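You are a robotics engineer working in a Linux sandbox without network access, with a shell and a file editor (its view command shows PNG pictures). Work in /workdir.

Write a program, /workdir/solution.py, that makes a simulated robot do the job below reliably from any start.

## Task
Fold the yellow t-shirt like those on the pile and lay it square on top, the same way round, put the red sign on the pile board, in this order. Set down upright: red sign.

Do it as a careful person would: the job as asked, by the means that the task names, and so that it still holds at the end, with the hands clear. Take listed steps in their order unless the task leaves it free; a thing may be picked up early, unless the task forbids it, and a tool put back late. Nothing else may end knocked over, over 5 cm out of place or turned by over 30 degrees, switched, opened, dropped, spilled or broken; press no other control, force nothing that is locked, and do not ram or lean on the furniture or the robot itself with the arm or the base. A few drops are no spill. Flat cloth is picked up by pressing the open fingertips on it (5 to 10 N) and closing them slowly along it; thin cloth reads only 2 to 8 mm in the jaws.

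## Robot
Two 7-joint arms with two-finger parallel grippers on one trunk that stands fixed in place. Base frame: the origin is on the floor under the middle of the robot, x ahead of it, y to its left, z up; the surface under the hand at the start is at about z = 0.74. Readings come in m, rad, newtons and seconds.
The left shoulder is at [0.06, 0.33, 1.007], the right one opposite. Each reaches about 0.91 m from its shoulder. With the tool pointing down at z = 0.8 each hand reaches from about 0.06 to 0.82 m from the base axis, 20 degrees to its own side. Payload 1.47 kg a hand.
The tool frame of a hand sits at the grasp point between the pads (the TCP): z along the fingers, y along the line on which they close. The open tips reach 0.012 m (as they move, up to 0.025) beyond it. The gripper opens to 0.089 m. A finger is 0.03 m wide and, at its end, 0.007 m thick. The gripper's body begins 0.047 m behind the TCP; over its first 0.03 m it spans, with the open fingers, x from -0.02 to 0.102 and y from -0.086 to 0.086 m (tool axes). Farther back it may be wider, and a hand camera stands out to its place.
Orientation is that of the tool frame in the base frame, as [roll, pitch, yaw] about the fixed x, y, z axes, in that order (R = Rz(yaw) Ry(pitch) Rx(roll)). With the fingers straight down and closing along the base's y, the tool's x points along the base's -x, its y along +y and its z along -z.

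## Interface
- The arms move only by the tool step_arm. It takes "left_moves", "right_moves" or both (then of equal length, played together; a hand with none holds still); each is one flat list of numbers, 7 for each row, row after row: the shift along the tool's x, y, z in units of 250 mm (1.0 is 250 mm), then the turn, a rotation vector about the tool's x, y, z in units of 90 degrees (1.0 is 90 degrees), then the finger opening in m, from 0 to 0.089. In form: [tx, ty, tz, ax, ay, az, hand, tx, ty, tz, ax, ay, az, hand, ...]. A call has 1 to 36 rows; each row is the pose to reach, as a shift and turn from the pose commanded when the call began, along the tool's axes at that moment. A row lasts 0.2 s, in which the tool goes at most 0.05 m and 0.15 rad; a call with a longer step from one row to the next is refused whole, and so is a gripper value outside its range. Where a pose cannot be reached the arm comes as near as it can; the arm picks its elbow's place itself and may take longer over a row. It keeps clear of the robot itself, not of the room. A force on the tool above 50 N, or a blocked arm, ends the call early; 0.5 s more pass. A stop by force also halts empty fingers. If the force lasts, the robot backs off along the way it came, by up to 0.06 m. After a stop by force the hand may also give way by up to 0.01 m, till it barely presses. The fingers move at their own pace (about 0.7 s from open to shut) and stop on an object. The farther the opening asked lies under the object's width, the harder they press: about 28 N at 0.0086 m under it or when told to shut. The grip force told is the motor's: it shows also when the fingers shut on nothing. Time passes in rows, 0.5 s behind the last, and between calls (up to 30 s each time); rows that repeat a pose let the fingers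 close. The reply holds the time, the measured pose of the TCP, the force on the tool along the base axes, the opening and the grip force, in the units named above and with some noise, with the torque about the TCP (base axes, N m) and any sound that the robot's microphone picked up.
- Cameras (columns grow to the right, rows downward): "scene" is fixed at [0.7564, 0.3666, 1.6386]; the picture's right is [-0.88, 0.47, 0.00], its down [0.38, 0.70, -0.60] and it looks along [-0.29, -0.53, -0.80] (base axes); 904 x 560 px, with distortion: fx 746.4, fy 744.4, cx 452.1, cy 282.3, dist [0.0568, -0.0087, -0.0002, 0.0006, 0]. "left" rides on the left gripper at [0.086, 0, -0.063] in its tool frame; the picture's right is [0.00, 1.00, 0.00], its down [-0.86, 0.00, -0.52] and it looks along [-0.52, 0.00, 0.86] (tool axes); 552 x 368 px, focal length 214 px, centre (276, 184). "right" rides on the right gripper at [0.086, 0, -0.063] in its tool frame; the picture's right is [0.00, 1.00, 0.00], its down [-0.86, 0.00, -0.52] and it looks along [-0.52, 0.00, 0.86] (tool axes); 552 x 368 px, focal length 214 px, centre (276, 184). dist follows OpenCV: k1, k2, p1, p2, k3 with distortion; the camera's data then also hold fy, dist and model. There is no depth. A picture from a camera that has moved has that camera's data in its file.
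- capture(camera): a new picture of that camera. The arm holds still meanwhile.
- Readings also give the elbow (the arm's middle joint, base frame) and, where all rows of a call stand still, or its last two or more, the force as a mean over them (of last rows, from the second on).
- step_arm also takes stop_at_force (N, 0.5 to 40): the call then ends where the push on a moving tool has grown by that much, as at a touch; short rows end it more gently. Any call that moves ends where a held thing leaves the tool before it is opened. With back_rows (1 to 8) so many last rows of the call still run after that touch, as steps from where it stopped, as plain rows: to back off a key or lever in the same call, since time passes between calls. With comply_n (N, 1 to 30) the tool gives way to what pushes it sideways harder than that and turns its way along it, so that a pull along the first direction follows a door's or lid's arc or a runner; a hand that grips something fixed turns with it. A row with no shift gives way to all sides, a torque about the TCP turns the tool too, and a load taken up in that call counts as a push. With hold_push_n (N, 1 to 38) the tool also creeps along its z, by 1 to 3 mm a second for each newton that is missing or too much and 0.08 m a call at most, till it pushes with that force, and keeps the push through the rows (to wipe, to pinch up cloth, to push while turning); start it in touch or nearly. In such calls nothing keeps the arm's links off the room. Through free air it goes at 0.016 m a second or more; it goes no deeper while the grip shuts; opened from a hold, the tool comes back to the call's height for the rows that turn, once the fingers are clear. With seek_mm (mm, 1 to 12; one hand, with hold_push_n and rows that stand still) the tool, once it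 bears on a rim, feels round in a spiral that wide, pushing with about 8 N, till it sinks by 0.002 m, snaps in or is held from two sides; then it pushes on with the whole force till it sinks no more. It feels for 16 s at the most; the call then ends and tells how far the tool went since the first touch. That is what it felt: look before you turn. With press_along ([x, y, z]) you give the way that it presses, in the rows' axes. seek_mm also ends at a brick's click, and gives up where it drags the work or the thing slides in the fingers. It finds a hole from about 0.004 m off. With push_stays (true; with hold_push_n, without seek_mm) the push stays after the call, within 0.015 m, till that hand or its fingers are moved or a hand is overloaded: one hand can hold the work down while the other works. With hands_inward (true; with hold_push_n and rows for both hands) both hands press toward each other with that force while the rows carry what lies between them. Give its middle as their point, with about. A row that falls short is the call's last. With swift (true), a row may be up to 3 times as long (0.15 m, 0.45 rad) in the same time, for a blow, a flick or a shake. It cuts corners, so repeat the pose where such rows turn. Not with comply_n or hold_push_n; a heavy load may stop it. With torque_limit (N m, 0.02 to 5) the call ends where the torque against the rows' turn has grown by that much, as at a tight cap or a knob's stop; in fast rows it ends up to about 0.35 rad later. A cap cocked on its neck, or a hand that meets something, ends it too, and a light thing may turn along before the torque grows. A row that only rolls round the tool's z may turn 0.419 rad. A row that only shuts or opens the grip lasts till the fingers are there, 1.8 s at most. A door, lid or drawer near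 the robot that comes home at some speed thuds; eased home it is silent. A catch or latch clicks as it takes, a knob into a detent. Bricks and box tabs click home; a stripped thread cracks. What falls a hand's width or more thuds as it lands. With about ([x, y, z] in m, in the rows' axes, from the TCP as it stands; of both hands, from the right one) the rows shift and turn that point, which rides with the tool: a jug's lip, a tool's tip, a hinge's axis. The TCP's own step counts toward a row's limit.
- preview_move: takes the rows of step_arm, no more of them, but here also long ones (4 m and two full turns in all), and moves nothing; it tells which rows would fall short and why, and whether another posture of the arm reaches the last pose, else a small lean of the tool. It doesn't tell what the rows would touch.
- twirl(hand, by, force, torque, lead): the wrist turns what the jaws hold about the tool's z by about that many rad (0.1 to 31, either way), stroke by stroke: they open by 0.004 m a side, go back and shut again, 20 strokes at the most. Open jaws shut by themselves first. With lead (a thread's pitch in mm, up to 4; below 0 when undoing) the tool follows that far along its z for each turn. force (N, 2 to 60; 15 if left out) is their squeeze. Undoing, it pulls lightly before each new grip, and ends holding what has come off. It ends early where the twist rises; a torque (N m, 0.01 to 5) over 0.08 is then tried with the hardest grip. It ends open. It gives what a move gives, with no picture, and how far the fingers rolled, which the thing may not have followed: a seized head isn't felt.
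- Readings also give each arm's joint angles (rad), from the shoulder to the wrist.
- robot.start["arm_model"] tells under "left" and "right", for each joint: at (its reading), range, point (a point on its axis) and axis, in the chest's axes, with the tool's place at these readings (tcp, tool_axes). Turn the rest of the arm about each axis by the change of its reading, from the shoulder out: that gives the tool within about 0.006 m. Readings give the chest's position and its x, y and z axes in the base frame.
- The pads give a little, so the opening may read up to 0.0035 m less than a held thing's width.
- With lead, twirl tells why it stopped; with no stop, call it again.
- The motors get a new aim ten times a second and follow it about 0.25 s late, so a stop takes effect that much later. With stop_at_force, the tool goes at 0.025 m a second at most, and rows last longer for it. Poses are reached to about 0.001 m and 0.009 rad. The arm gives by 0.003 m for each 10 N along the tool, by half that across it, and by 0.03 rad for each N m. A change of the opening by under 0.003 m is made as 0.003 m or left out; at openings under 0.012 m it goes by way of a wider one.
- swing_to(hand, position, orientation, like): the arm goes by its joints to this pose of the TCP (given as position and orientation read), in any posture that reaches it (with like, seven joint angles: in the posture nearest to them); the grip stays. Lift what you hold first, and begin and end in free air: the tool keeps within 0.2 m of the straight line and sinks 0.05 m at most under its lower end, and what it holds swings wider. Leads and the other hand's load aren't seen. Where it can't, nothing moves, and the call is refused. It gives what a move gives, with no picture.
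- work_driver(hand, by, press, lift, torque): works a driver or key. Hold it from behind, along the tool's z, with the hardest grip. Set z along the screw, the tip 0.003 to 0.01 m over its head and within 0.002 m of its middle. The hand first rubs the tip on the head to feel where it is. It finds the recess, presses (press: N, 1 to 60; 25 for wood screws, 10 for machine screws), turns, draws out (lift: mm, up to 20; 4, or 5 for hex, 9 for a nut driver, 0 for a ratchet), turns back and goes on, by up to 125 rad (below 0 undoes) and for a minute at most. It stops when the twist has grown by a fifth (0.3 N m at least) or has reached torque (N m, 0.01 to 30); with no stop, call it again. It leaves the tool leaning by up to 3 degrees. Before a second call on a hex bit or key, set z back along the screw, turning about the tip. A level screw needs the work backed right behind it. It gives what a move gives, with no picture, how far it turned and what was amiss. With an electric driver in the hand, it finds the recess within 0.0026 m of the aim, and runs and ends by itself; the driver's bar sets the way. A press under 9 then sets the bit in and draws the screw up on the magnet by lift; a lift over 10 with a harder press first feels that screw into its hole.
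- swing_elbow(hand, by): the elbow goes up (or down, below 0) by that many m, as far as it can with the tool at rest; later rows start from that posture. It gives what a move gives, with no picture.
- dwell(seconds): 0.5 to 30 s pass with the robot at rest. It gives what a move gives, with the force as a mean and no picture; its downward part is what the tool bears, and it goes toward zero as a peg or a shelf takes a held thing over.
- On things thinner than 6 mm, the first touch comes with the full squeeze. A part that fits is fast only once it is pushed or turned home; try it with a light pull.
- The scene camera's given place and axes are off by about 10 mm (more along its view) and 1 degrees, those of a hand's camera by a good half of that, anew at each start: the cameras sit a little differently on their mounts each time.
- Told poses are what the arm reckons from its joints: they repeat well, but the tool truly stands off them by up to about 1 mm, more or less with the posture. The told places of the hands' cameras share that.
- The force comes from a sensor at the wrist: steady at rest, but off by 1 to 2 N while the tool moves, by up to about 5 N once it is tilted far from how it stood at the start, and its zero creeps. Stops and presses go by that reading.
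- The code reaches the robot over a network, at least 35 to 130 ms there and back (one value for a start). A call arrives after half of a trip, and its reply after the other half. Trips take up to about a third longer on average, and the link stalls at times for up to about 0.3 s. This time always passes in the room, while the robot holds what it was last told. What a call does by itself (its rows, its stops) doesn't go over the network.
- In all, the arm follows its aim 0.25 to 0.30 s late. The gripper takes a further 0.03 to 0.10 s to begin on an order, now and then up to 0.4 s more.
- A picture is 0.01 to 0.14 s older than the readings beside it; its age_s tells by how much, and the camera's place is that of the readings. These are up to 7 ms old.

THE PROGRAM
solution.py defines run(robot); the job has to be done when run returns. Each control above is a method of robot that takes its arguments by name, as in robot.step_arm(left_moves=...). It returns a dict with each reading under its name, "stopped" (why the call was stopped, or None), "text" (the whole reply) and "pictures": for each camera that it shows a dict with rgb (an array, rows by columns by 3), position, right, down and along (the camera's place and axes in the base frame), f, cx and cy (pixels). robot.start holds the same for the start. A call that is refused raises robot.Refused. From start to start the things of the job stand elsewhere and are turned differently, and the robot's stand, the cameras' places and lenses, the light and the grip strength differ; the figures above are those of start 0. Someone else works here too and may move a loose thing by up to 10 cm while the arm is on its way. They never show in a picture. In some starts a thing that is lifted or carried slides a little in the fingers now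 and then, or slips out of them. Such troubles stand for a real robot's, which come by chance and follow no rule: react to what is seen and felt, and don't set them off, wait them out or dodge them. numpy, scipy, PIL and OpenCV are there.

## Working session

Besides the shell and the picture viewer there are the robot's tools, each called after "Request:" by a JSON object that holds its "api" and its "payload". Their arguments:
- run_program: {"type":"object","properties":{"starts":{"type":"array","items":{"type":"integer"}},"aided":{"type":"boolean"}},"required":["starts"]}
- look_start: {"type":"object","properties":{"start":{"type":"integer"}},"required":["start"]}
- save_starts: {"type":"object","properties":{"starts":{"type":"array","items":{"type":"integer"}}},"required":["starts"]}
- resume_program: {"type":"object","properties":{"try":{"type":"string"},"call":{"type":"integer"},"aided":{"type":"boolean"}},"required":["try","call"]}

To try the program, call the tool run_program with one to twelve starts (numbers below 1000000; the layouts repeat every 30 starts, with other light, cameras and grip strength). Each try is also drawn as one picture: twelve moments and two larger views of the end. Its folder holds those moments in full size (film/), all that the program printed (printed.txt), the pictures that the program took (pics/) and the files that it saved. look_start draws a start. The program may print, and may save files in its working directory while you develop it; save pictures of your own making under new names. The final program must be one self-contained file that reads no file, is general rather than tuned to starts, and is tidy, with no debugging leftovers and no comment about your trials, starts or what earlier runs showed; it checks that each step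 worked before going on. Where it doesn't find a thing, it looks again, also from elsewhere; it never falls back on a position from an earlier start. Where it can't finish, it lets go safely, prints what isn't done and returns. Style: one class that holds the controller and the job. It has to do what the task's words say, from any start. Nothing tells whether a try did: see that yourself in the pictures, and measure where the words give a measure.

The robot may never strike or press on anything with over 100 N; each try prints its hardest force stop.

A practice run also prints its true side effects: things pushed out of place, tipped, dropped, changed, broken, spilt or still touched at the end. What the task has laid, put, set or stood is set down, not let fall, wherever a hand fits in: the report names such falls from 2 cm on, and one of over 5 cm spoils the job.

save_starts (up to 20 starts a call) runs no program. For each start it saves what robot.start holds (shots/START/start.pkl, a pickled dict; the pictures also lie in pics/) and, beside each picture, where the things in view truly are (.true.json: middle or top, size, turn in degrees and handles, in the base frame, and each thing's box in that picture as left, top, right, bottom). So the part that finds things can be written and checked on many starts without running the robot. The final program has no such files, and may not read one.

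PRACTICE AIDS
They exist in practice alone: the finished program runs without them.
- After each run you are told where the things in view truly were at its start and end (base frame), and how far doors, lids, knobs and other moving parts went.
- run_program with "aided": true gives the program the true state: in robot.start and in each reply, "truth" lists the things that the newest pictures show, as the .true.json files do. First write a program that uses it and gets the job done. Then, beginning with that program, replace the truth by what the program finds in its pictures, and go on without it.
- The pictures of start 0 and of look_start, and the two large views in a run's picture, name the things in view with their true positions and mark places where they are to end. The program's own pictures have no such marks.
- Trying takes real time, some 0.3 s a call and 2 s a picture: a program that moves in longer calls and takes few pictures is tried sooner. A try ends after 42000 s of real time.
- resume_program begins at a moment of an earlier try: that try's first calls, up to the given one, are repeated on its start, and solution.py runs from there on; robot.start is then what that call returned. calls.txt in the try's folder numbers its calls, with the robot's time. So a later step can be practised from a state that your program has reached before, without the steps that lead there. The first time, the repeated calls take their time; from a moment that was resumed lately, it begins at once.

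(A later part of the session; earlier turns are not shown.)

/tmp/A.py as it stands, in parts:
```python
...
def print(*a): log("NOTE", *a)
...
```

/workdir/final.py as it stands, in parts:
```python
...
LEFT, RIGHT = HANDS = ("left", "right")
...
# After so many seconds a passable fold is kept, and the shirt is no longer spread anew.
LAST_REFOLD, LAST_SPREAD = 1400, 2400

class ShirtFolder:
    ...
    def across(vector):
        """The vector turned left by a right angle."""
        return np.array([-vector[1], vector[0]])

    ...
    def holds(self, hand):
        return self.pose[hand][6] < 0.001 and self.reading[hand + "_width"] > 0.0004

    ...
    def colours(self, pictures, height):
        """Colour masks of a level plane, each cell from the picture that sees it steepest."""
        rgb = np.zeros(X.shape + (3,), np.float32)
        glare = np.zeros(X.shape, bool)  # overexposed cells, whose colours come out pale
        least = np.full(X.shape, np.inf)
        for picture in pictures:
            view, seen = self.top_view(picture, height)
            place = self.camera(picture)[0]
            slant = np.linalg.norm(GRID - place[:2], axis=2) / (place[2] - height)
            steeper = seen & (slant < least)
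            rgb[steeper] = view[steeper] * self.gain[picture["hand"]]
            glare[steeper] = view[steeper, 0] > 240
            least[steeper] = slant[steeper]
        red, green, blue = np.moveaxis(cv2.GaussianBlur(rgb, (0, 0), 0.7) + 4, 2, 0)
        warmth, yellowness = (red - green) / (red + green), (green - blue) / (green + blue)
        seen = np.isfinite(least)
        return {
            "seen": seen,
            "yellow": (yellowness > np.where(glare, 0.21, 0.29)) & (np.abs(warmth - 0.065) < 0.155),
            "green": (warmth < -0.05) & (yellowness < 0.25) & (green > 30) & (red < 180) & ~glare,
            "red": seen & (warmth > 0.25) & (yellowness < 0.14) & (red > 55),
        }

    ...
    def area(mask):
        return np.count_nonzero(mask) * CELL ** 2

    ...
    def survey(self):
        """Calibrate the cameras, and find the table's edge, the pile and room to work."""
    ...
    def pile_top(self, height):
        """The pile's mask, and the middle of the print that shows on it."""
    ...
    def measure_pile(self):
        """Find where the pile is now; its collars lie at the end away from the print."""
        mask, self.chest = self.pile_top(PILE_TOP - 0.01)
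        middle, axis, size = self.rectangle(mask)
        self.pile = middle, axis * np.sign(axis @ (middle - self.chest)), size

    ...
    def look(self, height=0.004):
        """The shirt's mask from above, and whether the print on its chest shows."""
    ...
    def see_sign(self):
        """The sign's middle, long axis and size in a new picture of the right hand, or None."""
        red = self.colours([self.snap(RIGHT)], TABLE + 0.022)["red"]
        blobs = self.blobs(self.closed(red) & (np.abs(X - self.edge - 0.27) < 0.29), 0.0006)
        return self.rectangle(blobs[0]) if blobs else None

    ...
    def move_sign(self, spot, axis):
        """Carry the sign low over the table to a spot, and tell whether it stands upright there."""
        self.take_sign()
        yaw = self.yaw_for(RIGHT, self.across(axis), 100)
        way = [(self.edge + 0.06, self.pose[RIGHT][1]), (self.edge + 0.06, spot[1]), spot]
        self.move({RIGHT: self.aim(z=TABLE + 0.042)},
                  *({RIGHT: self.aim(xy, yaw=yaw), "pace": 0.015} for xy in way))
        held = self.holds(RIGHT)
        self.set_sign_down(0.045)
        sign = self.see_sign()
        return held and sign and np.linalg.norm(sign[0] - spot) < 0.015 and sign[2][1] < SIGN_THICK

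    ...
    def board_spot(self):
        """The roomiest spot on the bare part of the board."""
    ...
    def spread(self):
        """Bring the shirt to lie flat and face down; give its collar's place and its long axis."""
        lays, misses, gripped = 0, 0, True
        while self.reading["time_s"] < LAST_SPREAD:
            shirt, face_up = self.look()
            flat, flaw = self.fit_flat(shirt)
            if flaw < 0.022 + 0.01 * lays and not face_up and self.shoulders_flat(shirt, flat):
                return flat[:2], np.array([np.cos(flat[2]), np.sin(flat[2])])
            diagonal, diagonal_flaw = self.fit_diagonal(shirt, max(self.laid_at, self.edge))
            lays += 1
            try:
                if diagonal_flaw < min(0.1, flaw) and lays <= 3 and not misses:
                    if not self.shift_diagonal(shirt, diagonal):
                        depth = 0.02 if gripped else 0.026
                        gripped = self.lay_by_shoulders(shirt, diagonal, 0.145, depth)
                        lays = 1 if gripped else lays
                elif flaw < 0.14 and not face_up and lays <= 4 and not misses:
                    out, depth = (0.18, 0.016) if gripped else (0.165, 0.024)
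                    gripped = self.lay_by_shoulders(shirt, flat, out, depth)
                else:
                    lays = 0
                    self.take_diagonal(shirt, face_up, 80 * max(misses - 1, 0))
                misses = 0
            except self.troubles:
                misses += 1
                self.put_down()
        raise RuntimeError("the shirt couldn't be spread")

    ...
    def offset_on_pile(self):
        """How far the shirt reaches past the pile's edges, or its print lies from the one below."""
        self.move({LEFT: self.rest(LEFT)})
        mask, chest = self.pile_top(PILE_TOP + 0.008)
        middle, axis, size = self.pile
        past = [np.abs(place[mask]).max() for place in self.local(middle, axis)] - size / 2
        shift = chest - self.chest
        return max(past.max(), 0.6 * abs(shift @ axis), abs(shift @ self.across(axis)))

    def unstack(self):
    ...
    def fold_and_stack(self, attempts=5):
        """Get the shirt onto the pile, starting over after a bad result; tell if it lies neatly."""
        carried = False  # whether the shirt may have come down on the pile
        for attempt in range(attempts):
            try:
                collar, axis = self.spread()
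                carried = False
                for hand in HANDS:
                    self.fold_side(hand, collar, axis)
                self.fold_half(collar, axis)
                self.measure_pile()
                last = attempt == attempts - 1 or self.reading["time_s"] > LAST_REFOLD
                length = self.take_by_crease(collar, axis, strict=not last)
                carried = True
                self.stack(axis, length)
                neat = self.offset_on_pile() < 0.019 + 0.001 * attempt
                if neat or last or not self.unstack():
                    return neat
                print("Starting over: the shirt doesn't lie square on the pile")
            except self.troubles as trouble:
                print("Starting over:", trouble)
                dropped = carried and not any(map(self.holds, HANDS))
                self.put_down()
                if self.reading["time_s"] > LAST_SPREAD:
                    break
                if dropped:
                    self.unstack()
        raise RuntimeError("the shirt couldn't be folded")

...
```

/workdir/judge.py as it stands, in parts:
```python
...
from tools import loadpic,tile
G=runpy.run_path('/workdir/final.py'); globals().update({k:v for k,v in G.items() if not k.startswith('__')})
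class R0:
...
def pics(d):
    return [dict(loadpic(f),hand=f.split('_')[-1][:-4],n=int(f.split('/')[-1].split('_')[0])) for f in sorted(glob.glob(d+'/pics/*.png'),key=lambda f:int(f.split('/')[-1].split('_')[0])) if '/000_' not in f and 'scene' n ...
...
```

```bash
cd /workdir; python - <<'E'
s=open('final.py').read()
def rep(a,b):
    global s
    assert s.count(a)==1,a
    s=s.replace(a,b)
rep('''        seen = np.isfinite(least)
''','''        seen = np.isfinite(least)
        vivid = yellowness > np.where(glare, 0.21, 0.29)
        mid_tone = (green > 30) & (red < 180) & ~glare
''')
rep('''            "yellow": (yellowness > np.where(glare, 0.21, 0.29)) & (np.abs(warmth - 0.065) < 0.155),
            "green": (warmth < -0.05) & (yellowness < 0.25) & (green > 30) & (red < 180) & ~glare,
''','''            "yellow": seen & vivid & (warmth > -0.09) & (warmth < 0.22),
            "green": seen & mid_tone & (warmth < -0.05) & (yellowness < 0.25),
''')
open('final.py','w').write(s)
E
cat > j6.py <<'E'
"""old against new perception on recorded pictures"""
import sys,glob,pickle,runpy,numpy as np,cv2
from judge import pics,R0
OLD=runpy.run_path('final_017.py'); NEW=runpy.run_path('final.py')
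L=[(r,l) for r in ('017','015') for l in open(f'runs/{r}.txt')][int(sys.argv[1])::4]
for run,l in L:
    n,px,py,yaw,nx,ny,mx,my=map(float,l.split()); d=f'runs/{run}_start{int(n)}'; P=pics(d)
    c=np.array([px,py]); a=np.radians(yaw+90); ax=np.array([np.cos(a),np.sin(a)])
    ref=P[10]; V=[p for p in P if p['hand']=='right' and np.linalg.norm(np.array(p['position'])-ref['position'])<0.025 and np.dot(p['along'],ref['along'])>0.999]
    pairs=[(p,q) for p,q in zip(P[10:],P[11:]) if p['hand']=='left' and q['hand']=='right' and q['n']==p['n']+1][:16]
    M=[];txt=[];S=[]
    for G in (OLD,NEW):
        b=G['ShirtFolder'](R0); it=iter(P); b.snap=lambda h:next(it); b.move=lambda *a,**k:True; b.swing_home=lambda h:None; b.survey()
        t='edge %.3f lane %.3f'%(b.edge,b.lane); ac=b.across(ax); m=[]; s=[]
        for p,q in pairs:
            it=iter([p,q]*3); m.append(b.look()+(b.lane,))
        for p in P[11:15]+P[-5:]:
            b.snap=lambda h:p; r=b.see_sign(); s.append(np.hstack([r[0],r[2]]) if r else np.zeros(4))
        for k,p in enumerate(V[1:-1]):
            b.snap=lambda h:p
            try:
                if k%2: t+=' off %2d star %3d %3d'%(1e3*b.offset_on_pile(),*(1e3*(b.pile_top(0.798)[1]-b.chest)@np.array([ax,ac]).T))
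                else: b.measure_pile(); t+=' | pile %2d %2d ang %4.1f size %d %d'%(1e3*(b.pile[0]-c)@ax,1e3*(b.pile[0]-c)@ac,np.degrees(b.pile[1]@ac),*(1e3*b.pile[2]))
            except RuntimeError: t+=' FAIL'
        b.snap=lambda h:V[-1]; t+=' spot %d %d'%tuple(1e3*(b.board_spot()-c)@np.array([ax,ac]).T)
        M.append(m); txt.append(t); S.append(s)
    print(int(n),'old',txt[0]); print(int(n),'new',txt[1])
    print(int(n),'    mask diff cm2 max %.1f'%max(1e4*b.area(x[0]^y[0]) for x,y in zip(*M)),'face',sum(x[1]!=y[1] for x,y in zip(*M)),'lane %.3f'%max(abs(x[2]-y[2]) for x,y in zip(*M)),'sign diff mm',(1e3*np.abs(np.array(S[0])-S[1]).max(1)).round().astype(int),flush=True)
E
for i in 0 1 2 3; do python j6.py $i > /tmp/rp$i.txt 2>&1 & done; wait; cat /tmp/rp?.txt
```

```text
3000 old edge 0.336 lane 0.006 | pile -3  0 ang  0.9 size 216 182 off 14 star  -5  -8 spot -186 -2
3000 new edge 0.336 lane 0.006 | pile -3  0 ang  0.9 size 216 182 off 14 star  -5  -8 spot -187 -6
3000     mask diff cm2 max 32.6 face 0 lane 0.002 sign diff mm [  0   0   0   0 483 483   0   2   0]
3009 old edge 0.288 lane 0.012 | pile -2  5 ang -0.1 size 217 182 off 19 star  17   6 | pile -2  2 ang  1.0 size 219 181 off 12 star  -2  -8 spot -181 -5
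3009 new edge 0.288 lane 0.012 | pile -2  5 ang -0.1 size 217 183 off 19 star  17   6 | pile -2  2 ang  1.0 size 219 182 off 16 star  -2  -8 spot -181 -5
3009     mask diff cm2 max 7.2 face 0 lane 0.004 sign diff mm [  0   0   0   0 490 490   0   0   0]
3021 old edge 0.286 lane 0.040 | pile -2 -1 ang  0.4 size 218 183 off  8 star  14   2 spot -175 -2
3021 new edge 0.286 lane 0.040 | pile -3 -1 ang  0.4 size 218 184 off  8 star  14   2 spot -175 -4
3021     mask diff cm2 max 3.9 face 0 lane 0.000 sign diff mm [  0   0   0   0 466 466   0   0   0]
2010 old edge 0.338 lane 0.004 | pile -3  0 ang -0.1 size 217 183 off  8 star  -2  -6 spot -183 7
2010 new edge 0.336 lane 0.004 | pile -3 -1 ang  0.0 size 218 183 off  8 star  -2  -6 spot -183 -4
2010     mask diff cm2 max 33.5 face 0 lane 0.002 sign diff mm [  0   0   0   0 506 505   2   0   0]
2024 old edge 0.290 lane 0.040 | pile  0  1 ang  0.2 size 218 185 off  7 star   2   2 spot -180 -2
2024 new edge 0.288 lane 0.040 | pile  0  1 ang  0.2 size 219 185 off  7 star   2   2 spot -180 -2
2024     mask diff cm2 max 4.4 face 0 lane 0.002 sign diff mm [  0   0   0   0 465 465   0   0   0]
2013 old edge 0.338 lane 0.088 | pile  0  3 ang -2.0 size 217 181 off 14 star  17   0 spot -179 6
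2013 new edge 0.338 lane 0.088 | pile  0  3 ang -2.0 size 217 181 off 14 star  17   0 spot -179 4
2013     mask diff cm2 max 7.2 face 0 lane 0.002 sign diff mm [  0   0   0   0 414 414   0   2   0]
3019 old edge 0.286 lane 0.040 | pile -2  0 ang -0.8 size 218 184 off  8 star  -2   2 spot -182 35
3019 new edge 0.286 lane 0.040 | pile -2  0 ang -0.8 size 218 184 off 10 star  -2   2 spot -183 2
3019     mask diff cm2 max 5.7 face 0 lane 0.000 sign diff mm [  0   0   0   0 466 467   0   2   0]
3013 old edge 0.290 lane -0.002 | pile  0  3 ang -0.0 size 216 178 off 16 star  27   0 spot -173 3
3013 new edge 0.290 lane -0.002 | pile  0  1 ang -0.0 size 216 180 off 19 star  27   0 spot -173 1
3013     mask diff cm2 max 2.2 face 0 lane 0.000 sign diff mm [  0   0   0   1 493 496   0   0   0]
3023 old edge 0.288 lane 0.072 | pile -1  3 ang  0.3 size 218 179 off  6 star   8  -2 spot -178 2
3023 new edge 0.288 lane 0.072 | pile -1  2 ang  0.3 size 218 182 off  6 star   8  -2 spot -178 0
3023     mask diff cm2 max 3.6 face 0 lane 0.006 sign diff mm [  0   0   0   0 433 431   0   0   0]
2022 old edge 0.388 lane 0.082 | pile -2  1 ang -2.0 size 215 185 off 13 star   0  -3 spot -183 9
2022 new edge 0.388 lane 0.082 | pile -2 -1 ang  0.2 size 218 184 off 11 star   0  -3 spot -184 -2
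2022     mask diff cm2 max 10.7 face 0 lane 0.000 sign diff mm [  0   0   0   0 447 450   0   0   0]
2027 old edge 0.340 lane 0.044 | pile  0  0 ang -0.3 size 217 181 off 13 star   6  -1 | pile  4 -7 ang -0.7 size 235 204 spot -177 -5
2027 new edge 0.340 lane 0.044 | pile  0  1 ang -1.3 size 217 182 off 17 star   6  -1 | pile  5 -5 ang -5.0 size 240 203 spot -176 22
2027     mask diff cm2 max 1.9 face 0 lane 0.000 sign diff mm [0 1 0 0 2 0 0 0 0]
2020 old edge 0.340 lane 0.160 | pile -1  0 ang  0.8 size 218 182 off 15 star   1  -9 spot -180 -13
2020 new edge 0.340 lane 0.160 | pile -1  0 ang  0.8 size 218 182 off 15 star   1  -9 spot -181 -1
2020     mask diff cm2 max 13.3 face 0 lane 0.002 sign diff mm [  0   0   0   0 396 397   0   2   0]
3004 old edge 0.290 lane 0.044 | pile -1  4 ang -1.3 size 214 183 off 17 star  21 -10 spot -177 15
3004 new edge 0.290 lane 0.044 | pile -1  2 ang  0.5 size 217 182 off 22 star  21 -11 spot -178 5
3004     mask diff cm2 max 24.5 face 0 lane 0.000 sign diff mm [  0   0   0   0 460 461   2   0   1]
3015 old edge 0.288 lane 0.086 | pile -2  1 ang  0.8 size 217 181 off 15 star  15   0 spot -180 0
3015 new edge 0.288 lane 0.086 | pile -2  0 ang  0.9 size 217 183 off 16 star  15   0 spot -180 1
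3015     mask diff cm2 max 2.9 face 0 lane 0.000 sign diff mm [  2   0   0   0 419 419   0   2   1]
3026 old edge 0.288 lane 0.050 | pile  0  2 ang -1.3 size 218 184 off 18 star   9  18 spot -182 3
3026 new edge 0.288 lane 0.050 | pile  0  2 ang -1.3 size 218 184 off 18 star   9  18 spot -182 3
3026     mask diff cm2 max 1.4 face 0 lane 0.000 sign diff mm [  0   0   0   0 456 456   0   0   0]
2018 old edge 0.390 lane 0.068 | pile -1  0 ang -0.2 size 218 182 off 16 star  10   1 spot -179 0
2018 new edge 0.390 lane 0.068 | pile -1  0 ang -0.2 size 218 182 off 16 star  10   1 spot -179 0
2018     mask diff cm2 max 2.3 face 0 lane 0.000 sign diff mm [  0   0   0   0 453 453   0   0   0]
2011 old edge 0.286 lane 0.060 | pile -2  1 ang  0.4 size 217 181 off  9 star   0   3 spot -181 2
2011 new edge 0.286 lane 0.060 | pile -2  0 ang  0.4 size 217 183 off  9 star   0   2 spot -181 2
2011     mask diff cm2 max 2.5 face 0 lane 0.012 sign diff mm [  0   0   0   0 445 444   0   0   1]
2021 old edge 0.288 lane 0.056 | pile -3  0 ang -0.0 size 215 179 off 16 star -10  -3 spot -182 0
2021 new edge 0.288 lane 0.056 | pile -2 -1 ang -0.0 size 216 181 off 16 star -10  -2 spot -182 -2
2021     mask diff cm2 max 1.9 face 0 lane 0.002 sign diff mm [1 0 0 0 0 0 0 0 0]
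3005 old edge 0.290 lane 0.012 | pile  0  1 ang -0.8 size 218 181 off 26 star  33   0 | pile  0  0 ang -2.0 size 217 179 off 14 star  16  -3 spot -176 7
3005 new edge 0.290 lane 0.012 | pile  0  1 ang -0.8 size 218 181 off 26 star  33   0 | pile  0  0 ang -2.0 size 217 179 off 14 star  16  -3 spot -176 7
3005     mask diff cm2 max 2.0 face 0 lane 0.000 sign diff mm [  0   0   0   0 516 517   0   0   0]
3016 old edge 0.288 lane 0.058 | pile  0  2 ang  0.4 size 219 176 FAIL | pile  0  2 ang  0.4 size 219 176 off  9 star  16  -6 spot -172 2
3016 new edge 0.288 lane 0.060 | pile  0  0 ang -0.3 size 218 183 off 19 star   6  -6 | pile  0  0 ang -0.3 size 218 182 off 17 star  16  -6 spot -172 2
3016     mask diff cm2 max 17.6 face 0 lane 0.004 sign diff mm [  0   0   0   0 445 444   0   0   0]
3028 old edge 0.290 lane 0.054 | pile  0  0 ang  0.8 size 218 182 off 21 star  17  21 | pile  0  0 ang  0.8 size 216 182 off 14 star  23   7 spot -172 -3
3028 new edge 0.290 lane 0.054 | pile  0  0 ang  0.8 size 218 182 off 21 star  17  21 | pile  0  0 ang  0.8 size 216 182 off 14 star  23   7 spot -172 -3
3028     mask diff cm2 max 7.2 face 0 lane 0.002 sign diff mm [  0   0   0   0 448 449   0   0   0]
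2017 old edge 0.338 lane 0.146 | pile -1 -1 ang -0.1 size 218 181 off  8 star   8   3 spot -178 7
2017 new edge 0.338 lane 0.146 | pile -1  0 ang -0.1 size 218 181 off  9 star   8   3 spot -179 0
2017     mask diff cm2 max 6.0 face 0 lane 0.012 sign diff mm [  0   0   2   0 404 402   0   0   0]
2012 old edge 0.290 lane 0.084 | pile  0  0 ang  0.1 size 217 182 off 11 star   0  -6 spot -175 11
2012 new edge 0.290 lane 0.084 | pile  0  0 ang  0.1 size 217 181 off 11 star   0  -6 spot -176 -2
2012     mask diff cm2 max 8.9 face 0 lane 0.000 sign diff mm [  0   0   0   0 416 417   0   0   0]
2039 old edge 0.288 lane 0.044 | pile -3  0 ang -0.8 size 217 182 off  9 star   7  -3 spot -177 27
2039 new edge 0.288 lane 0.044 | pile -3  0 ang -0.8 size 217 182 off  9 star   7  -3 spot -178 4
2039     mask diff cm2 max 13.5 face 0 lane 0.000 sign diff mm [  0   0   0   0 456 456   0   0   0]
```

```bash
cd /workdir; for d in runs/015_* runs/014_*; do tail -1 $d/calls.txt; done | sort -k2 -n | tail -3; python - <<'E'
s=open('final.py').read()
def rep(a,b):
    global s
    assert s.count(a)==1,a
    s=s.replace(a,b)
rep('LAST_REFOLD, LAST_SPREAD = 1400, 2400','LAST_REFOLD, LAST_SPREAD = 1800, 3200')
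rep('''        shift = chest - self.chest
        return max(past.max(), 0.6 * abs(shift @ axis), abs(shift @ self.across(axis)))
''','''        # With the collars in line, the upper print shows a little nearer to them.
        shift = chest - self.chest - 0.012 * axis
        return max(past.max(), 0.9 * abs(shift @ axis), abs(shift @ self.across(axis)))
''')
rep('''            except self.troubles:
                misses += 1
''','''            except self.troubles as trouble:
                print("Spreading again:", trouble)
                misses += 1
''')
rep('''        held = self.holds(RIGHT)
''','''        held = self.holds(RIGHT)
        if not held:
            print("The sign slipped from the fingers")
''')
open('final.py','w').write(s)
E
diff final_017.py final.py; awk 'length>100' final.py; python /tmp/undef.py | grep -v "unused local"
cat final.py dev_log.py starts.py dev.py > /tmp/B.py; SOL=/tmp/B.py python mock2b.py $(seq 0 29) > /tmp/m.txt 2>&1; tail -3 /tmp/m.txt; grep -c . /tmp/m.txt; sort /tmp/log.txt | grep NOTE | cut -c1-50 | sort | uniq -c | sort -n | tail -8
```

```text
1016 1821.1 s step_arm
659 1833.2 s step_arm
712 1856.2 s step_arm
57c57
< LAST_REFOLD, LAST_SPREAD = 1400, 2400
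---
> LAST_REFOLD, LAST_SPREAD = 1800, 3200
273a274
>         view = cv2.remap(rgb, column, row, cv2.INTER_LINEAR, borderMode=cv2.BORDER_REPLICATE)
275,277c276,277
<         fingers = (row > 200) & (aside > 62) & (aside < row - 60)
<         seen = (aside < rgb.shape[1] / 2 - 2) & (row > 1) & (row < 305) & ~fingers
<         return cv2.remap(rgb, column, row, cv2.INTER_LINEAR, borderMode=cv2.BORDER_REPLICATE), seen
---
>         fingers = (row > 200) & (aside > 62) & (aside < row - 60) & (view[..., 0] < 130)
>         return view, (aside < rgb.shape[1] / 2 - 2) & (row > 1) & (row < 305) & ~fingers
339a340
>         glare = np.zeros(X.shape, bool)  # overexposed cells, whose colours come out pale
346a348
>             glare[steeper] = view[steeper, 0] > 240
350a353,354
>         vivid = yellowness > np.where(glare, 0.21, 0.29)
>         mid_tone = (green > 30) & (red < 180) & ~glare
353,354c357,358
<             "yellow": seen & (yellowness > 0.29) & (warmth > -0.09) & (warmth < 0.22),
<             "green": seen & (warmth < -0.05) & (yellowness < 0.25) & (green > 30) & (red < 180),
---
>             "yellow": seen & vivid & (warmth > -0.09) & (warmth < 0.22),
>             "green": seen & mid_tone & (warmth < -0.05) & (yellowness < 0.25),
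582a587,588
>         if not held:
>             print("The sign slipped from the fingers")
895c901,902
<             except self.troubles:
---
>             except self.troubles as trouble:
>                 print("Spreading again:", trouble)
1027,1028c1034,1036
<         shift = chest - self.chest
<         return max(past.max(), 0.6 * abs(shift @ axis), abs(shift @ self.across(axis)))
---
>         # With the collars in line, the upper print shows a little nearer to them.
>         shift = chest - self.chest - 0.012 * axis
>         return max(past.max(), 0.9 * abs(shift @ axis), abs(shift @ self.across(axis)))
unused globals {'run'}
unknown attrs set() unused {'run', 'above', 'tip', 'misses', 'over', 'mismatch', 'mounts', '__init__', 'do_job'}
28 252 108 c48e72f3 0.009 pinch/pinch/fold_half 0.638 carry/stack/fold_and_stack 
29 256 108 528f8ab2 0.009 pinch/pinch/fold_half 0.637 let_go/fold_over/fold_side 
set()
31
     10 NOTE package [0.228 0.184] fill 1.02 True
     20 NOTE package [0.232 0.187] fill 0.99 True
     30 NOTE Done.
     30 NOTE offset 0.011
```

```bash
cd /workdir; cp final.py solution.py; md5sum solution.py
```

```text
706bd97c414a545eb851071b8a79de3d  solution.py
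```

Request:
{"api": "run_program", "payload": {"starts": [4021,4022,4023,4026,4027,4028,4032,4034,4037,4038,4045,4049]}}

```text
start 4021: the program ran to its end; ended at 781 s after 318 calls; force stops 0; side effects: none; picture: runs/018_start4021/film.png
truly, at the start (base frame, m): yellow t-shirt middle [0.519, 0.082, 0.774], its own corners (two of the hem, then the upper outer ends) [[0.46, 0.076, 0.742], [0.501, 0.081, 0.741], [0.556, -0.016, 0.741], [0.473, 0.158, 0.741]], the middle of its top edge [0.612, 0.075, 0.741], 21% lying open; red sign middle [0.347, -0.24, 0.758], turned -90.0 degrees; pile board top [0.612, -0.311, 0.749], turned -78.0 degrees; folded yellow t-shirt middle [0.656, -0.296, 0.78], turned -77.0 degrees; pile board middle [0.612, -0.311, 0.744], turned -78.0 degrees; folded yellow t-shirt middle [0.652, -0.303, 0.759], turned -79.0 degrees
truly, at the end (base frame, m): yellow t-shirt middle [0.646, -0.298, 0.805], its own corners (two of the hem, then the upper outer ends) [[0.723, -0.258, 0.799], [0.705, -0.375, 0.802], [0.683, -0.275, 0.809], [0.701, -0.305, 0.807]], the middle of its top edge [0.76, -0.267, 0.792], 31% lying open; red sign middle [0.479, -0.34, 0.767], turned -77.0 degrees; folded yellow t-shirt middle [0.654, -0.297, 0.78], turned -76.0 degrees; pile board middle [0.612, -0.311, 0.744], turned -78.0 degrees; shirt basket middle [0.632, 0.442, 0.765], turned -82.0 degrees; folded yellow t-shirt middle [0.651, -0.304, 0.759], turned -79.0 degrees
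Starting over: the shirt doesn't lie square on the pile
Spreading again: the hands would meet
Done.

start 4022: the program ran to its end; ended at 334 s after 151 calls; force stops 0; side effects: none; picture: runs/018_start4022/film.png
truly, at the start (base frame, m): yellow t-shirt middle [0.519, 0.082, 0.774], its own corners (two of the hem, then the upper outer ends) [[0.46, 0.076, 0.742], [0.501, 0.081, 0.741], [0.556, -0.016, 0.741], [0.473, 0.158, 0.741]], the middle of its top edge [0.612, 0.075, 0.741], 21% lying open; red sign middle [0.347, -0.24, 0.758], turned -90.0 degrees; pile board top [0.591, -0.323, 0.749], turned -73.0 degrees; folded yellow t-shirt middle [0.633, -0.305, 0.78], turned -72.0 degrees; pile board middle [0.591, -0.323, 0.744], turned -73.0 degrees; folded yellow t-shirt middle [0.63, -0.312, 0.759], turned -75.0 degrees
truly, at the end (base frame, m): yellow t-shirt middle [0.63, -0.308, 0.805], its own corners (two of the hem, then the upper outer ends) [[0.72, -0.277, 0.798], [0.743, -0.333, 0.803], [0.656, -0.265, 0.809], [0.676, -0.311, 0.809]], the middle of its top edge [0.73, -0.277, 0.795], 28% lying open; red sign middle [0.461, -0.356, 0.767], turned -73.0 degrees; folded yellow t-shirt middle [0.633, -0.305, 0.78], turned -72.0 degrees; pile board middle [0.591, -0.323, 0.744], turned -73.0 degrees; shirt basket middle [0.611, 0.479, 0.765], turned -89.0 degrees; folded yellow t-shirt middle [0.63, -0.312, 0.759], turned -75.0 degrees
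Done.

start 4023: the program ran to its end; ended at 427 s after 185 calls; force stops 0; side effects: none; picture: runs/018_start4023/film.png
truly, at the start (base frame, m): yellow t-shirt middle [0.561, 0.128, 0.774], its own corners (two of the hem, then the upper outer ends) [[0.62, 0.134, 0.742], [0.579, 0.129, 0.741], [0.524, 0.226, 0.741], [0.607, 0.052, 0.741]], the middle of its top edge [0.468, 0.135, 0.741], 20% lying open; red sign middle [0.397, -0.172, 0.758], turned -89.0 degrees; pile board top [0.646, -0.255, 0.749], turned -89.0 degrees
truly, at the end (base frame, m): yellow t-shirt middle [0.682, -0.247, 0.806], its own corners (two of the hem, then the upper outer ends) [[0.737, -0.234, 0.798], [0.749, -0.307, 0.801], [0.732, -0.244, 0.798], [0.719, -0.258, 0.82]], the middle of its top edge [0.803, -0.251, 0.792], 30% lying open; red sign middle [0.51, -0.247, 0.767], turned -90.0 degrees; shirt basket middle [0.589, 0.491, 0.765], turned -58.0 degrees; folded yellow t-shirt middle [0.692, -0.25, 0.78], turned -88.0 degrees; pile board middle [0.646, -0.255, 0.744], turned -89.0 degrees; folded yellow t-shirt middle [0.687, -0.256, 0.759], turned -91.0 degrees
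Done.

start 4026: the program ran to its end; ended at 465 s after 190 calls; force stops 0; side effects: none; picture: runs/018_start4026/film.png
truly, at the start (base frame, m): yellow t-shirt middle [0.511, 0.078, 0.774], its own corners (two of the hem, then the upper outer ends) [[0.57, 0.084, 0.742], [0.529, 0.079, 0.741], [0.474, 0.176, 0.741], [0.557, 0.002, 0.741]], the middle of its top edge [0.418, 0.085, 0.741], 20% lying open; red sign middle [0.346, -0.245, 0.758], turned -94.0 degrees; pile board top [0.611, -0.306, 0.749], turned -104.0 degrees; pile board middle [0.611, -0.306, 0.744], turned -104.0 degrees; folded yellow t-shirt middle [0.657, -0.313, 0.78], turned -103.0 degrees; folded yellow t-shirt middle [0.65, -0.317, 0.759], turned -105.0 degrees; shirt basket middle [0.537, 0.432, 0.765], turned -101.0 degrees
truly, at the end (base frame, m): yellow t-shirt middle [0.644, -0.309, 0.805], its own corners (two of the hem, then the upper outer ends) [[0.726, -0.302, 0.802], [0.726, -0.35, 0.805], [0.688, -0.28, 0.806], [0.682, -0.335, 0.804]], the middle of its top edge [0.744, -0.337, 0.792], 27% lying open; red sign middle [0.477, -0.279, 0.767], turned -102.0 degrees; shirt basket middle [0.537, 0.432, 0.765], turned -101.0 degrees; folded yellow t-shirt middle [0.656, -0.312, 0.78], turned -102.0 degrees; pile board middle [0.611, -0.306, 0.744], turned -104.0 degrees; folded yellow t-shirt middle [0.65, -0.317, 0.759], turned -105.0 degrees
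Done.

start 4027: the program ran to its end; ended at 443 s after 185 calls; force stops 0; side effects: none; picture: runs/018_start4027/film.png
truly, at the start (base frame, m): yellow t-shirt middle [0.569, 0.182, 0.774], its own corners (two of the hem, then the upper outer ends) [[0.51, 0.176, 0.742], [0.551, 0.181, 0.741], [0.606, 0.084, 0.741], [0.523, 0.258, 0.741]], the middle of its top edge [0.662, 0.175, 0.741], 21% lying open; red sign middle [0.397, -0.14, 0.758], turned -90.0 degrees; pile board top [0.644, -0.226, 0.749], turned -75.0 degrees; folded yellow t-shirt middle [0.688, -0.209, 0.78], turned -73.0 degrees; pile board middle [0.644, -0.226, 0.744], turned -75.0 degrees; folded yellow t-shirt middle [0.684, -0.216, 0.759], turned -76.0 degrees
truly, at the end (base frame, m): yellow t-shirt middle [0.671, -0.215, 0.803], its own corners (two of the hem, then the upper outer ends) [[0.725, -0.128, 0.798], [0.77, -0.268, 0.798], [0.688, -0.173, 0.803], [0.712, -0.221, 0.807]], the middle of its top edge [0.78, -0.176, 0.792], 31% lying open; red sign middle [0.51, -0.261, 0.767], turned -73.0 degrees; folded yellow t-shirt middle [0.687, -0.209, 0.78], turned -73.0 degrees; pile board middle [0.644, -0.226, 0.744], turned -75.0 degrees; folded yellow t-shirt middle [0.684, -0.216, 0.759], turned -76.0 degrees; shirt basket middle [0.691, 0.513, 0.765], turned -93.0 degrees
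Done.

start 4028: the program ran to its end; ended at 426 s after 182 calls; force stops 0; side effects: none; picture: runs/018_start4028/film.png
truly, at the start (base frame, m): yellow t-shirt middle [0.611, 0.128, 0.774], its own corners (two of the hem, then the upper outer ends) [[0.67, 0.134, 0.742], [0.629, 0.129, 0.741], [0.574, 0.226, 0.741], [0.657, 0.052, 0.741]], the middle of its top edge [0.518, 0.135, 0.741], 20% lying open; red sign middle [0.447, -0.19, 0.758], turned -90.0 degrees; pile board top [0.709, -0.239, 0.749], turned -92.0 degrees; pile board middle [0.709, -0.239, 0.744], turned -92.0 degrees; folded yellow t-shirt middle [0.756, -0.236, 0.78], turned -91.0 degrees; shirt basket middle [0.655, 0.425, 0.765], turned -105.0 degrees; folded yellow t-shirt middle [0.75, -0.241, 0.759], turned -94.0 degrees
truly, at the end (base frame, m): yellow t-shirt middle [0.747, -0.235, 0.809], its own corners (two of the hem, then the upper outer ends) [[0.802, -0.237, 0.797], [0.833, -0.275, 0.798], [0.774, -0.204, 0.813], [0.795, -0.209, 0.813]], the middle of its top edge [0.844, -0.222, 0.792], 26% lying open; red sign middle [0.578, -0.238, 0.767], turned -90.0 degrees; shirt basket middle [0.655, 0.425, 0.765], turned -105.0 degrees; folded yellow t-shirt middle [0.755, -0.236, 0.78], turned -91.0 degrees; pile board middle [0.709, -0.239, 0.744], turned -92.0 degrees; folded yellow t-shirt middle [0.75, -0.241, 0.759], turned -94.0 degrees
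Done.

start 4032: the program ran to its end; ended at 1125 s after 425 calls; force stops 0; side effects: none; picture: runs/018_start4032/film.png
truly, at the start (base frame, m): yellow t-shirt middle [0.611, 0.128, 0.774], its own corners (two of the hem, then the upper outer ends) [[0.67, 0.134, 0.742], [0.629, 0.129, 0.741], [0.574, 0.226, 0.741], [0.657, 0.052, 0.741]], the middle of its top edge [0.518, 0.135, 0.741], 20% lying open; red sign middle [0.447, -0.19, 0.758], turned -90.0 degrees; pile board top [0.691, -0.243, 0.749], turned -107.0 degrees; pile board middle [0.691, -0.243, 0.744], turned -107.0 degrees
truly, at the end (base frame, m): yellow t-shirt middle [0.718, -0.252, 0.805], its own corners (two of the hem, then the upper outer ends) [[0.796, -0.173, 0.791], [0.774, -0.347, 0.803], [0.783, -0.255, 0.794], [0.756, -0.277, 0.8]], the middle of its top edge [0.84, -0.264, 0.792], 33% lying open; red sign middle [0.561, -0.199, 0.767], turned -107.0 degrees; folded yellow t-shirt middle [0.736, -0.252, 0.78], turned -106.0 degrees; pile board middle [0.691, -0.243, 0.744], turned -107.0 degrees; folded yellow t-shirt middle [0.729, -0.256, 0.759], turned -108.0 degrees; shirt basket middle [0.72, 0.427, 0.765], turned -109.0 degrees
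Starting over: the shirt doesn't lie square on the pile
Done.

start 4034: the program ran to its end; ended at 358 s after 165 calls; force stops 0; side effects: none; picture: runs/018_start4034/film.png
truly, at the start (base frame, m): yellow t-shirt middle [0.519, 0.082, 0.774], its own corners (two of the hem, then the upper outer ends) [[0.46, 0.076, 0.742], [0.501, 0.081, 0.741], [0.556, -0.016, 0.741], [0.473, 0.158, 0.741]], the middle of its top edge [0.612, 0.075, 0.741], 21% lying open; red sign middle [0.347, -0.24, 0.758], turned -90.0 degrees; pile board top [0.602, -0.313, 0.749], turned -102.0 degrees; pile board middle [0.602, -0.313, 0.744], turned -102.0 degrees; folded yellow t-shirt middle [0.648, -0.318, 0.78], turned -101.0 degrees; folded yellow t-shirt middle [0.642, -0.322, 0.759], turned -104.0 degrees; shirt basket middle [0.634, 0.424, 0.765], turned -108.0 degrees
truly, at the end (base frame, m): yellow t-shirt middle [0.637, -0.311, 0.804], its own corners (two of the hem, then the upper outer ends) [[0.725, -0.307, 0.796], [0.712, -0.356, 0.803], [0.679, -0.288, 0.808], [0.678, -0.351, 0.81]], the middle of its top edge [0.75, -0.331, 0.792], 29% lying open; red sign middle [0.47, -0.284, 0.767], turned -100.0 degrees; folded yellow t-shirt middle [0.647, -0.317, 0.78], turned -101.0 degrees; pile board middle [0.602, -0.313, 0.744], turned -102.0 degrees; folded yellow t-shirt middle [0.642, -0.322, 0.759], turned -104.0 degrees; shirt basket middle [0.634, 0.424, 0.765], turned -108.0 degrees
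Done.

start 4037: the program ran to its end; ended at 1281 s after 484 calls; force stops 0; side effects: none; picture: runs/018_start4037/film.png
truly, at the start (base frame, m): yellow t-shirt middle [0.561, 0.078, 0.774], its own corners (two of the hem, then the upper outer ends) [[0.62, 0.084, 0.742], [0.579, 0.079, 0.741], [0.524, 0.176, 0.741], [0.607, 0.002, 0.741]], the middle of its top edge [0.468, 0.085, 0.741], 20% lying open; red sign middle [0.398, -0.265, 0.758], turned -65.0 degrees; pile board top [0.639, -0.325, 0.749], turned -87.0 degrees; pile board middle [0.639, -0.325, 0.744], turned -87.0 degrees; folded yellow t-shirt middle [0.685, -0.317, 0.78], turned -85.0 degrees; folded yellow t-shirt middle [0.679, -0.324, 0.759], turned -88.0 degrees
truly, at the end (base frame, m): yellow t-shirt middle [0.667, -0.319, 0.806], its own corners (two of the hem, then the upper outer ends) [[0.707, -0.279, 0.796], [0.728, -0.348, 0.8], [0.719, -0.298, 0.791], [0.726, -0.325, 0.809]], the middle of its top edge [0.788, -0.308, 0.792], 31% lying open; red sign middle [0.5, -0.329, 0.767], turned -85.0 degrees; shirt basket middle [0.628, 0.455, 0.765], turned -103.0 degrees; folded yellow t-shirt middle [0.684, -0.317, 0.78], turned -85.0 degrees; pile board middle [0.639, -0.325, 0.744], turned -87.0 degrees; folded yellow t-shirt middle [0.679, -0.324, 0.759], turned -88.0 degrees
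Starting over: the shirt doesn't lie square on the pile
Done.

start 4038: the program ran to its end; ended at 1612 s after 589 calls; force stops 2, the hardest at 66 N; side effects: none; picture: runs/018_start4038/film.png
truly, at the start (base frame, m): yellow t-shirt middle [0.511, 0.078, 0.774], its own corners (two of the hem, then the upper outer ends) [[0.57, 0.084, 0.742], [0.529, 0.079, 0.741], [0.474, 0.176, 0.741], [0.557, 0.002, 0.741]], the middle of its top edge [0.418, 0.085, 0.741], 20% lying open; red sign middle [0.347, -0.24, 0.758], turned -90.0 degrees; pile board top [0.582, -0.327, 0.749], turned -71.0 degrees; folded yellow t-shirt middle [0.624, -0.308, 0.78], turned -70.0 degrees; shirt basket middle [0.549, 0.364, 0.765], turned -71.0 degrees; pile board middle [0.582, -0.327, 0.744], turned -71.0 degrees; folded yellow t-shirt middle [0.62, -0.315, 0.759], turned -72.0 degrees
truly, at the end (base frame, m): yellow t-shirt middle [0.621, -0.308, 0.805], its own corners (two of the hem, then the upper outer ends) [[0.715, -0.249, 0.795], [0.72, -0.315, 0.796], [0.644, -0.261, 0.806], [0.643, -0.28, 0.808]], the middle of its top edge [0.723, -0.276, 0.795], 27% lying open; red sign middle [0.459, -0.372, 0.767], turned -70.0 degrees; shirt basket middle [0.524, 0.4, 0.765], turned -78.0 degrees; folded yellow t-shirt middle [0.623, -0.308, 0.78], turned -70.0 degrees; pile board middle [0.582, -0.327, 0.744], turned -71.0 degrees; folded yellow t-shirt middle [0.62, -0.315, 0.759], turned -72.0 degrees
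Spreading again: the load slipped or the arm was stopped
Spreading again: the load slipped or the arm was stopped
Spreading again: the shirt's edge isn't where it should be
Done.

start 4045: the program ran to its end; ended at 2127 s after 834 calls; force stops 0; side effects: none; picture: runs/018_start4045/film.png
truly, at the start (base frame, m): yellow t-shirt middle [0.511, 0.078, 0.774], its own corners (two of the hem, then the upper outer ends) [[0.57, 0.084, 0.742], [0.529, 0.079, 0.741], [0.474, 0.176, 0.741], [0.557, 0.002, 0.741]], the middle of its top edge [0.418, 0.085, 0.741], 20% lying open; red sign middle [0.347, -0.24, 0.758], turned -90.0 degrees; pile board top [0.591, -0.289, 0.749], turned -103.0 degrees; folded yellow t-shirt middle [0.637, -0.294, 0.78], turned -102.0 degrees; pile board middle [0.591, -0.289, 0.744], turned -103.0 degrees; shirt basket middle [0.627, 0.348, 0.765], turned -98.0 degrees; folded yellow t-shirt middle [0.63, -0.299, 0.759], turned -105.0 degrees
truly, at the end (base frame, m): yellow t-shirt middle [0.627, -0.289, 0.804], its own corners (two of the hem, then the upper outer ends) [[0.682, -0.197, 0.787], [0.685, -0.353, 0.802], [0.694, -0.286, 0.792], [0.687, -0.329, 0.805]], the middle of its top edge [0.747, -0.328, 0.787], 32% lying open; red sign middle [0.459, -0.245, 0.767], turned -103.0 degrees; pile board middle [0.59, -0.28, 0.744], turned -105.0 degrees; folded yellow t-shirt middle [0.629, -0.291, 0.759], turned -107.0 degrees; shirt basket middle [0.627, 0.348, 0.765], turned -98.0 degrees
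Spreading again: the shirt's edge isn't where it should be
Spreading again: the load slipped or the arm was stopped
Starting over: the shirt doesn't lie square on the pile
Spreading again: the shirt's edge isn't where it should be
Spreading again: the shirt's edge isn't where it should be
Spreading again: the shirt's edge isn't where it should be
Starting over: it found no way there; nothing moved
Starting over: the shirt doesn't lie square on the pile
Done.

start 4049: the program ran to its end; ended at 388 s after 185 calls; force stops 0; side effects: none; picture: runs/018_start4049/film.png
truly, at the start (base frame, m): yellow t-shirt middle [0.519, 0.082, 0.774], its own corners (two of the hem, then the upper outer ends) [[0.46, 0.076, 0.742], [0.501, 0.081, 0.741], [0.556, -0.016, 0.741], [0.473, 0.158, 0.741]], the middle of its top edge [0.612, 0.075, 0.741], 21% lying open; red sign middle [0.347, -0.21, 0.758], turned -76.0 degrees; pile board top [0.609, -0.308, 0.749], turned -69.0 degrees; folded yellow t-shirt middle [0.65, -0.286, 0.78], turned -67.0 degrees; pile board middle [0.609, -0.308, 0.744], turned -69.0 degrees; folded yellow t-shirt middle [0.647, -0.294, 0.759], turned -70.0 degrees; shirt basket middle [0.56, 0.412, 0.765], turned -124.0 degrees
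truly, at the end (base frame, m): yellow t-shirt middle [0.644, -0.288, 0.804], its own corners (two of the hem, then the upper outer ends) [[0.732, -0.259, 0.799], [0.748, -0.307, 0.802], [0.651, -0.232, 0.804], [0.686, -0.281, 0.815]], the middle of its top edge [0.742, -0.252, 0.792], 28% lying open; red sign middle [0.489, -0.355, 0.767], turned -68.0 degrees; shirt basket middle [0.56, 0.412, 0.765], turned -124.0 degrees; folded yellow t-shirt middle [0.649, -0.286, 0.78], turned -67.0 degrees; pile board middle [0.609, -0.308, 0.744], turned -69.0 degrees; folded yellow t-shirt middle [0.647, -0.294, 0.759], turned -70.0 degrees
The sign slipped from the fingers
The sign slipped from the fingers
Done.
```

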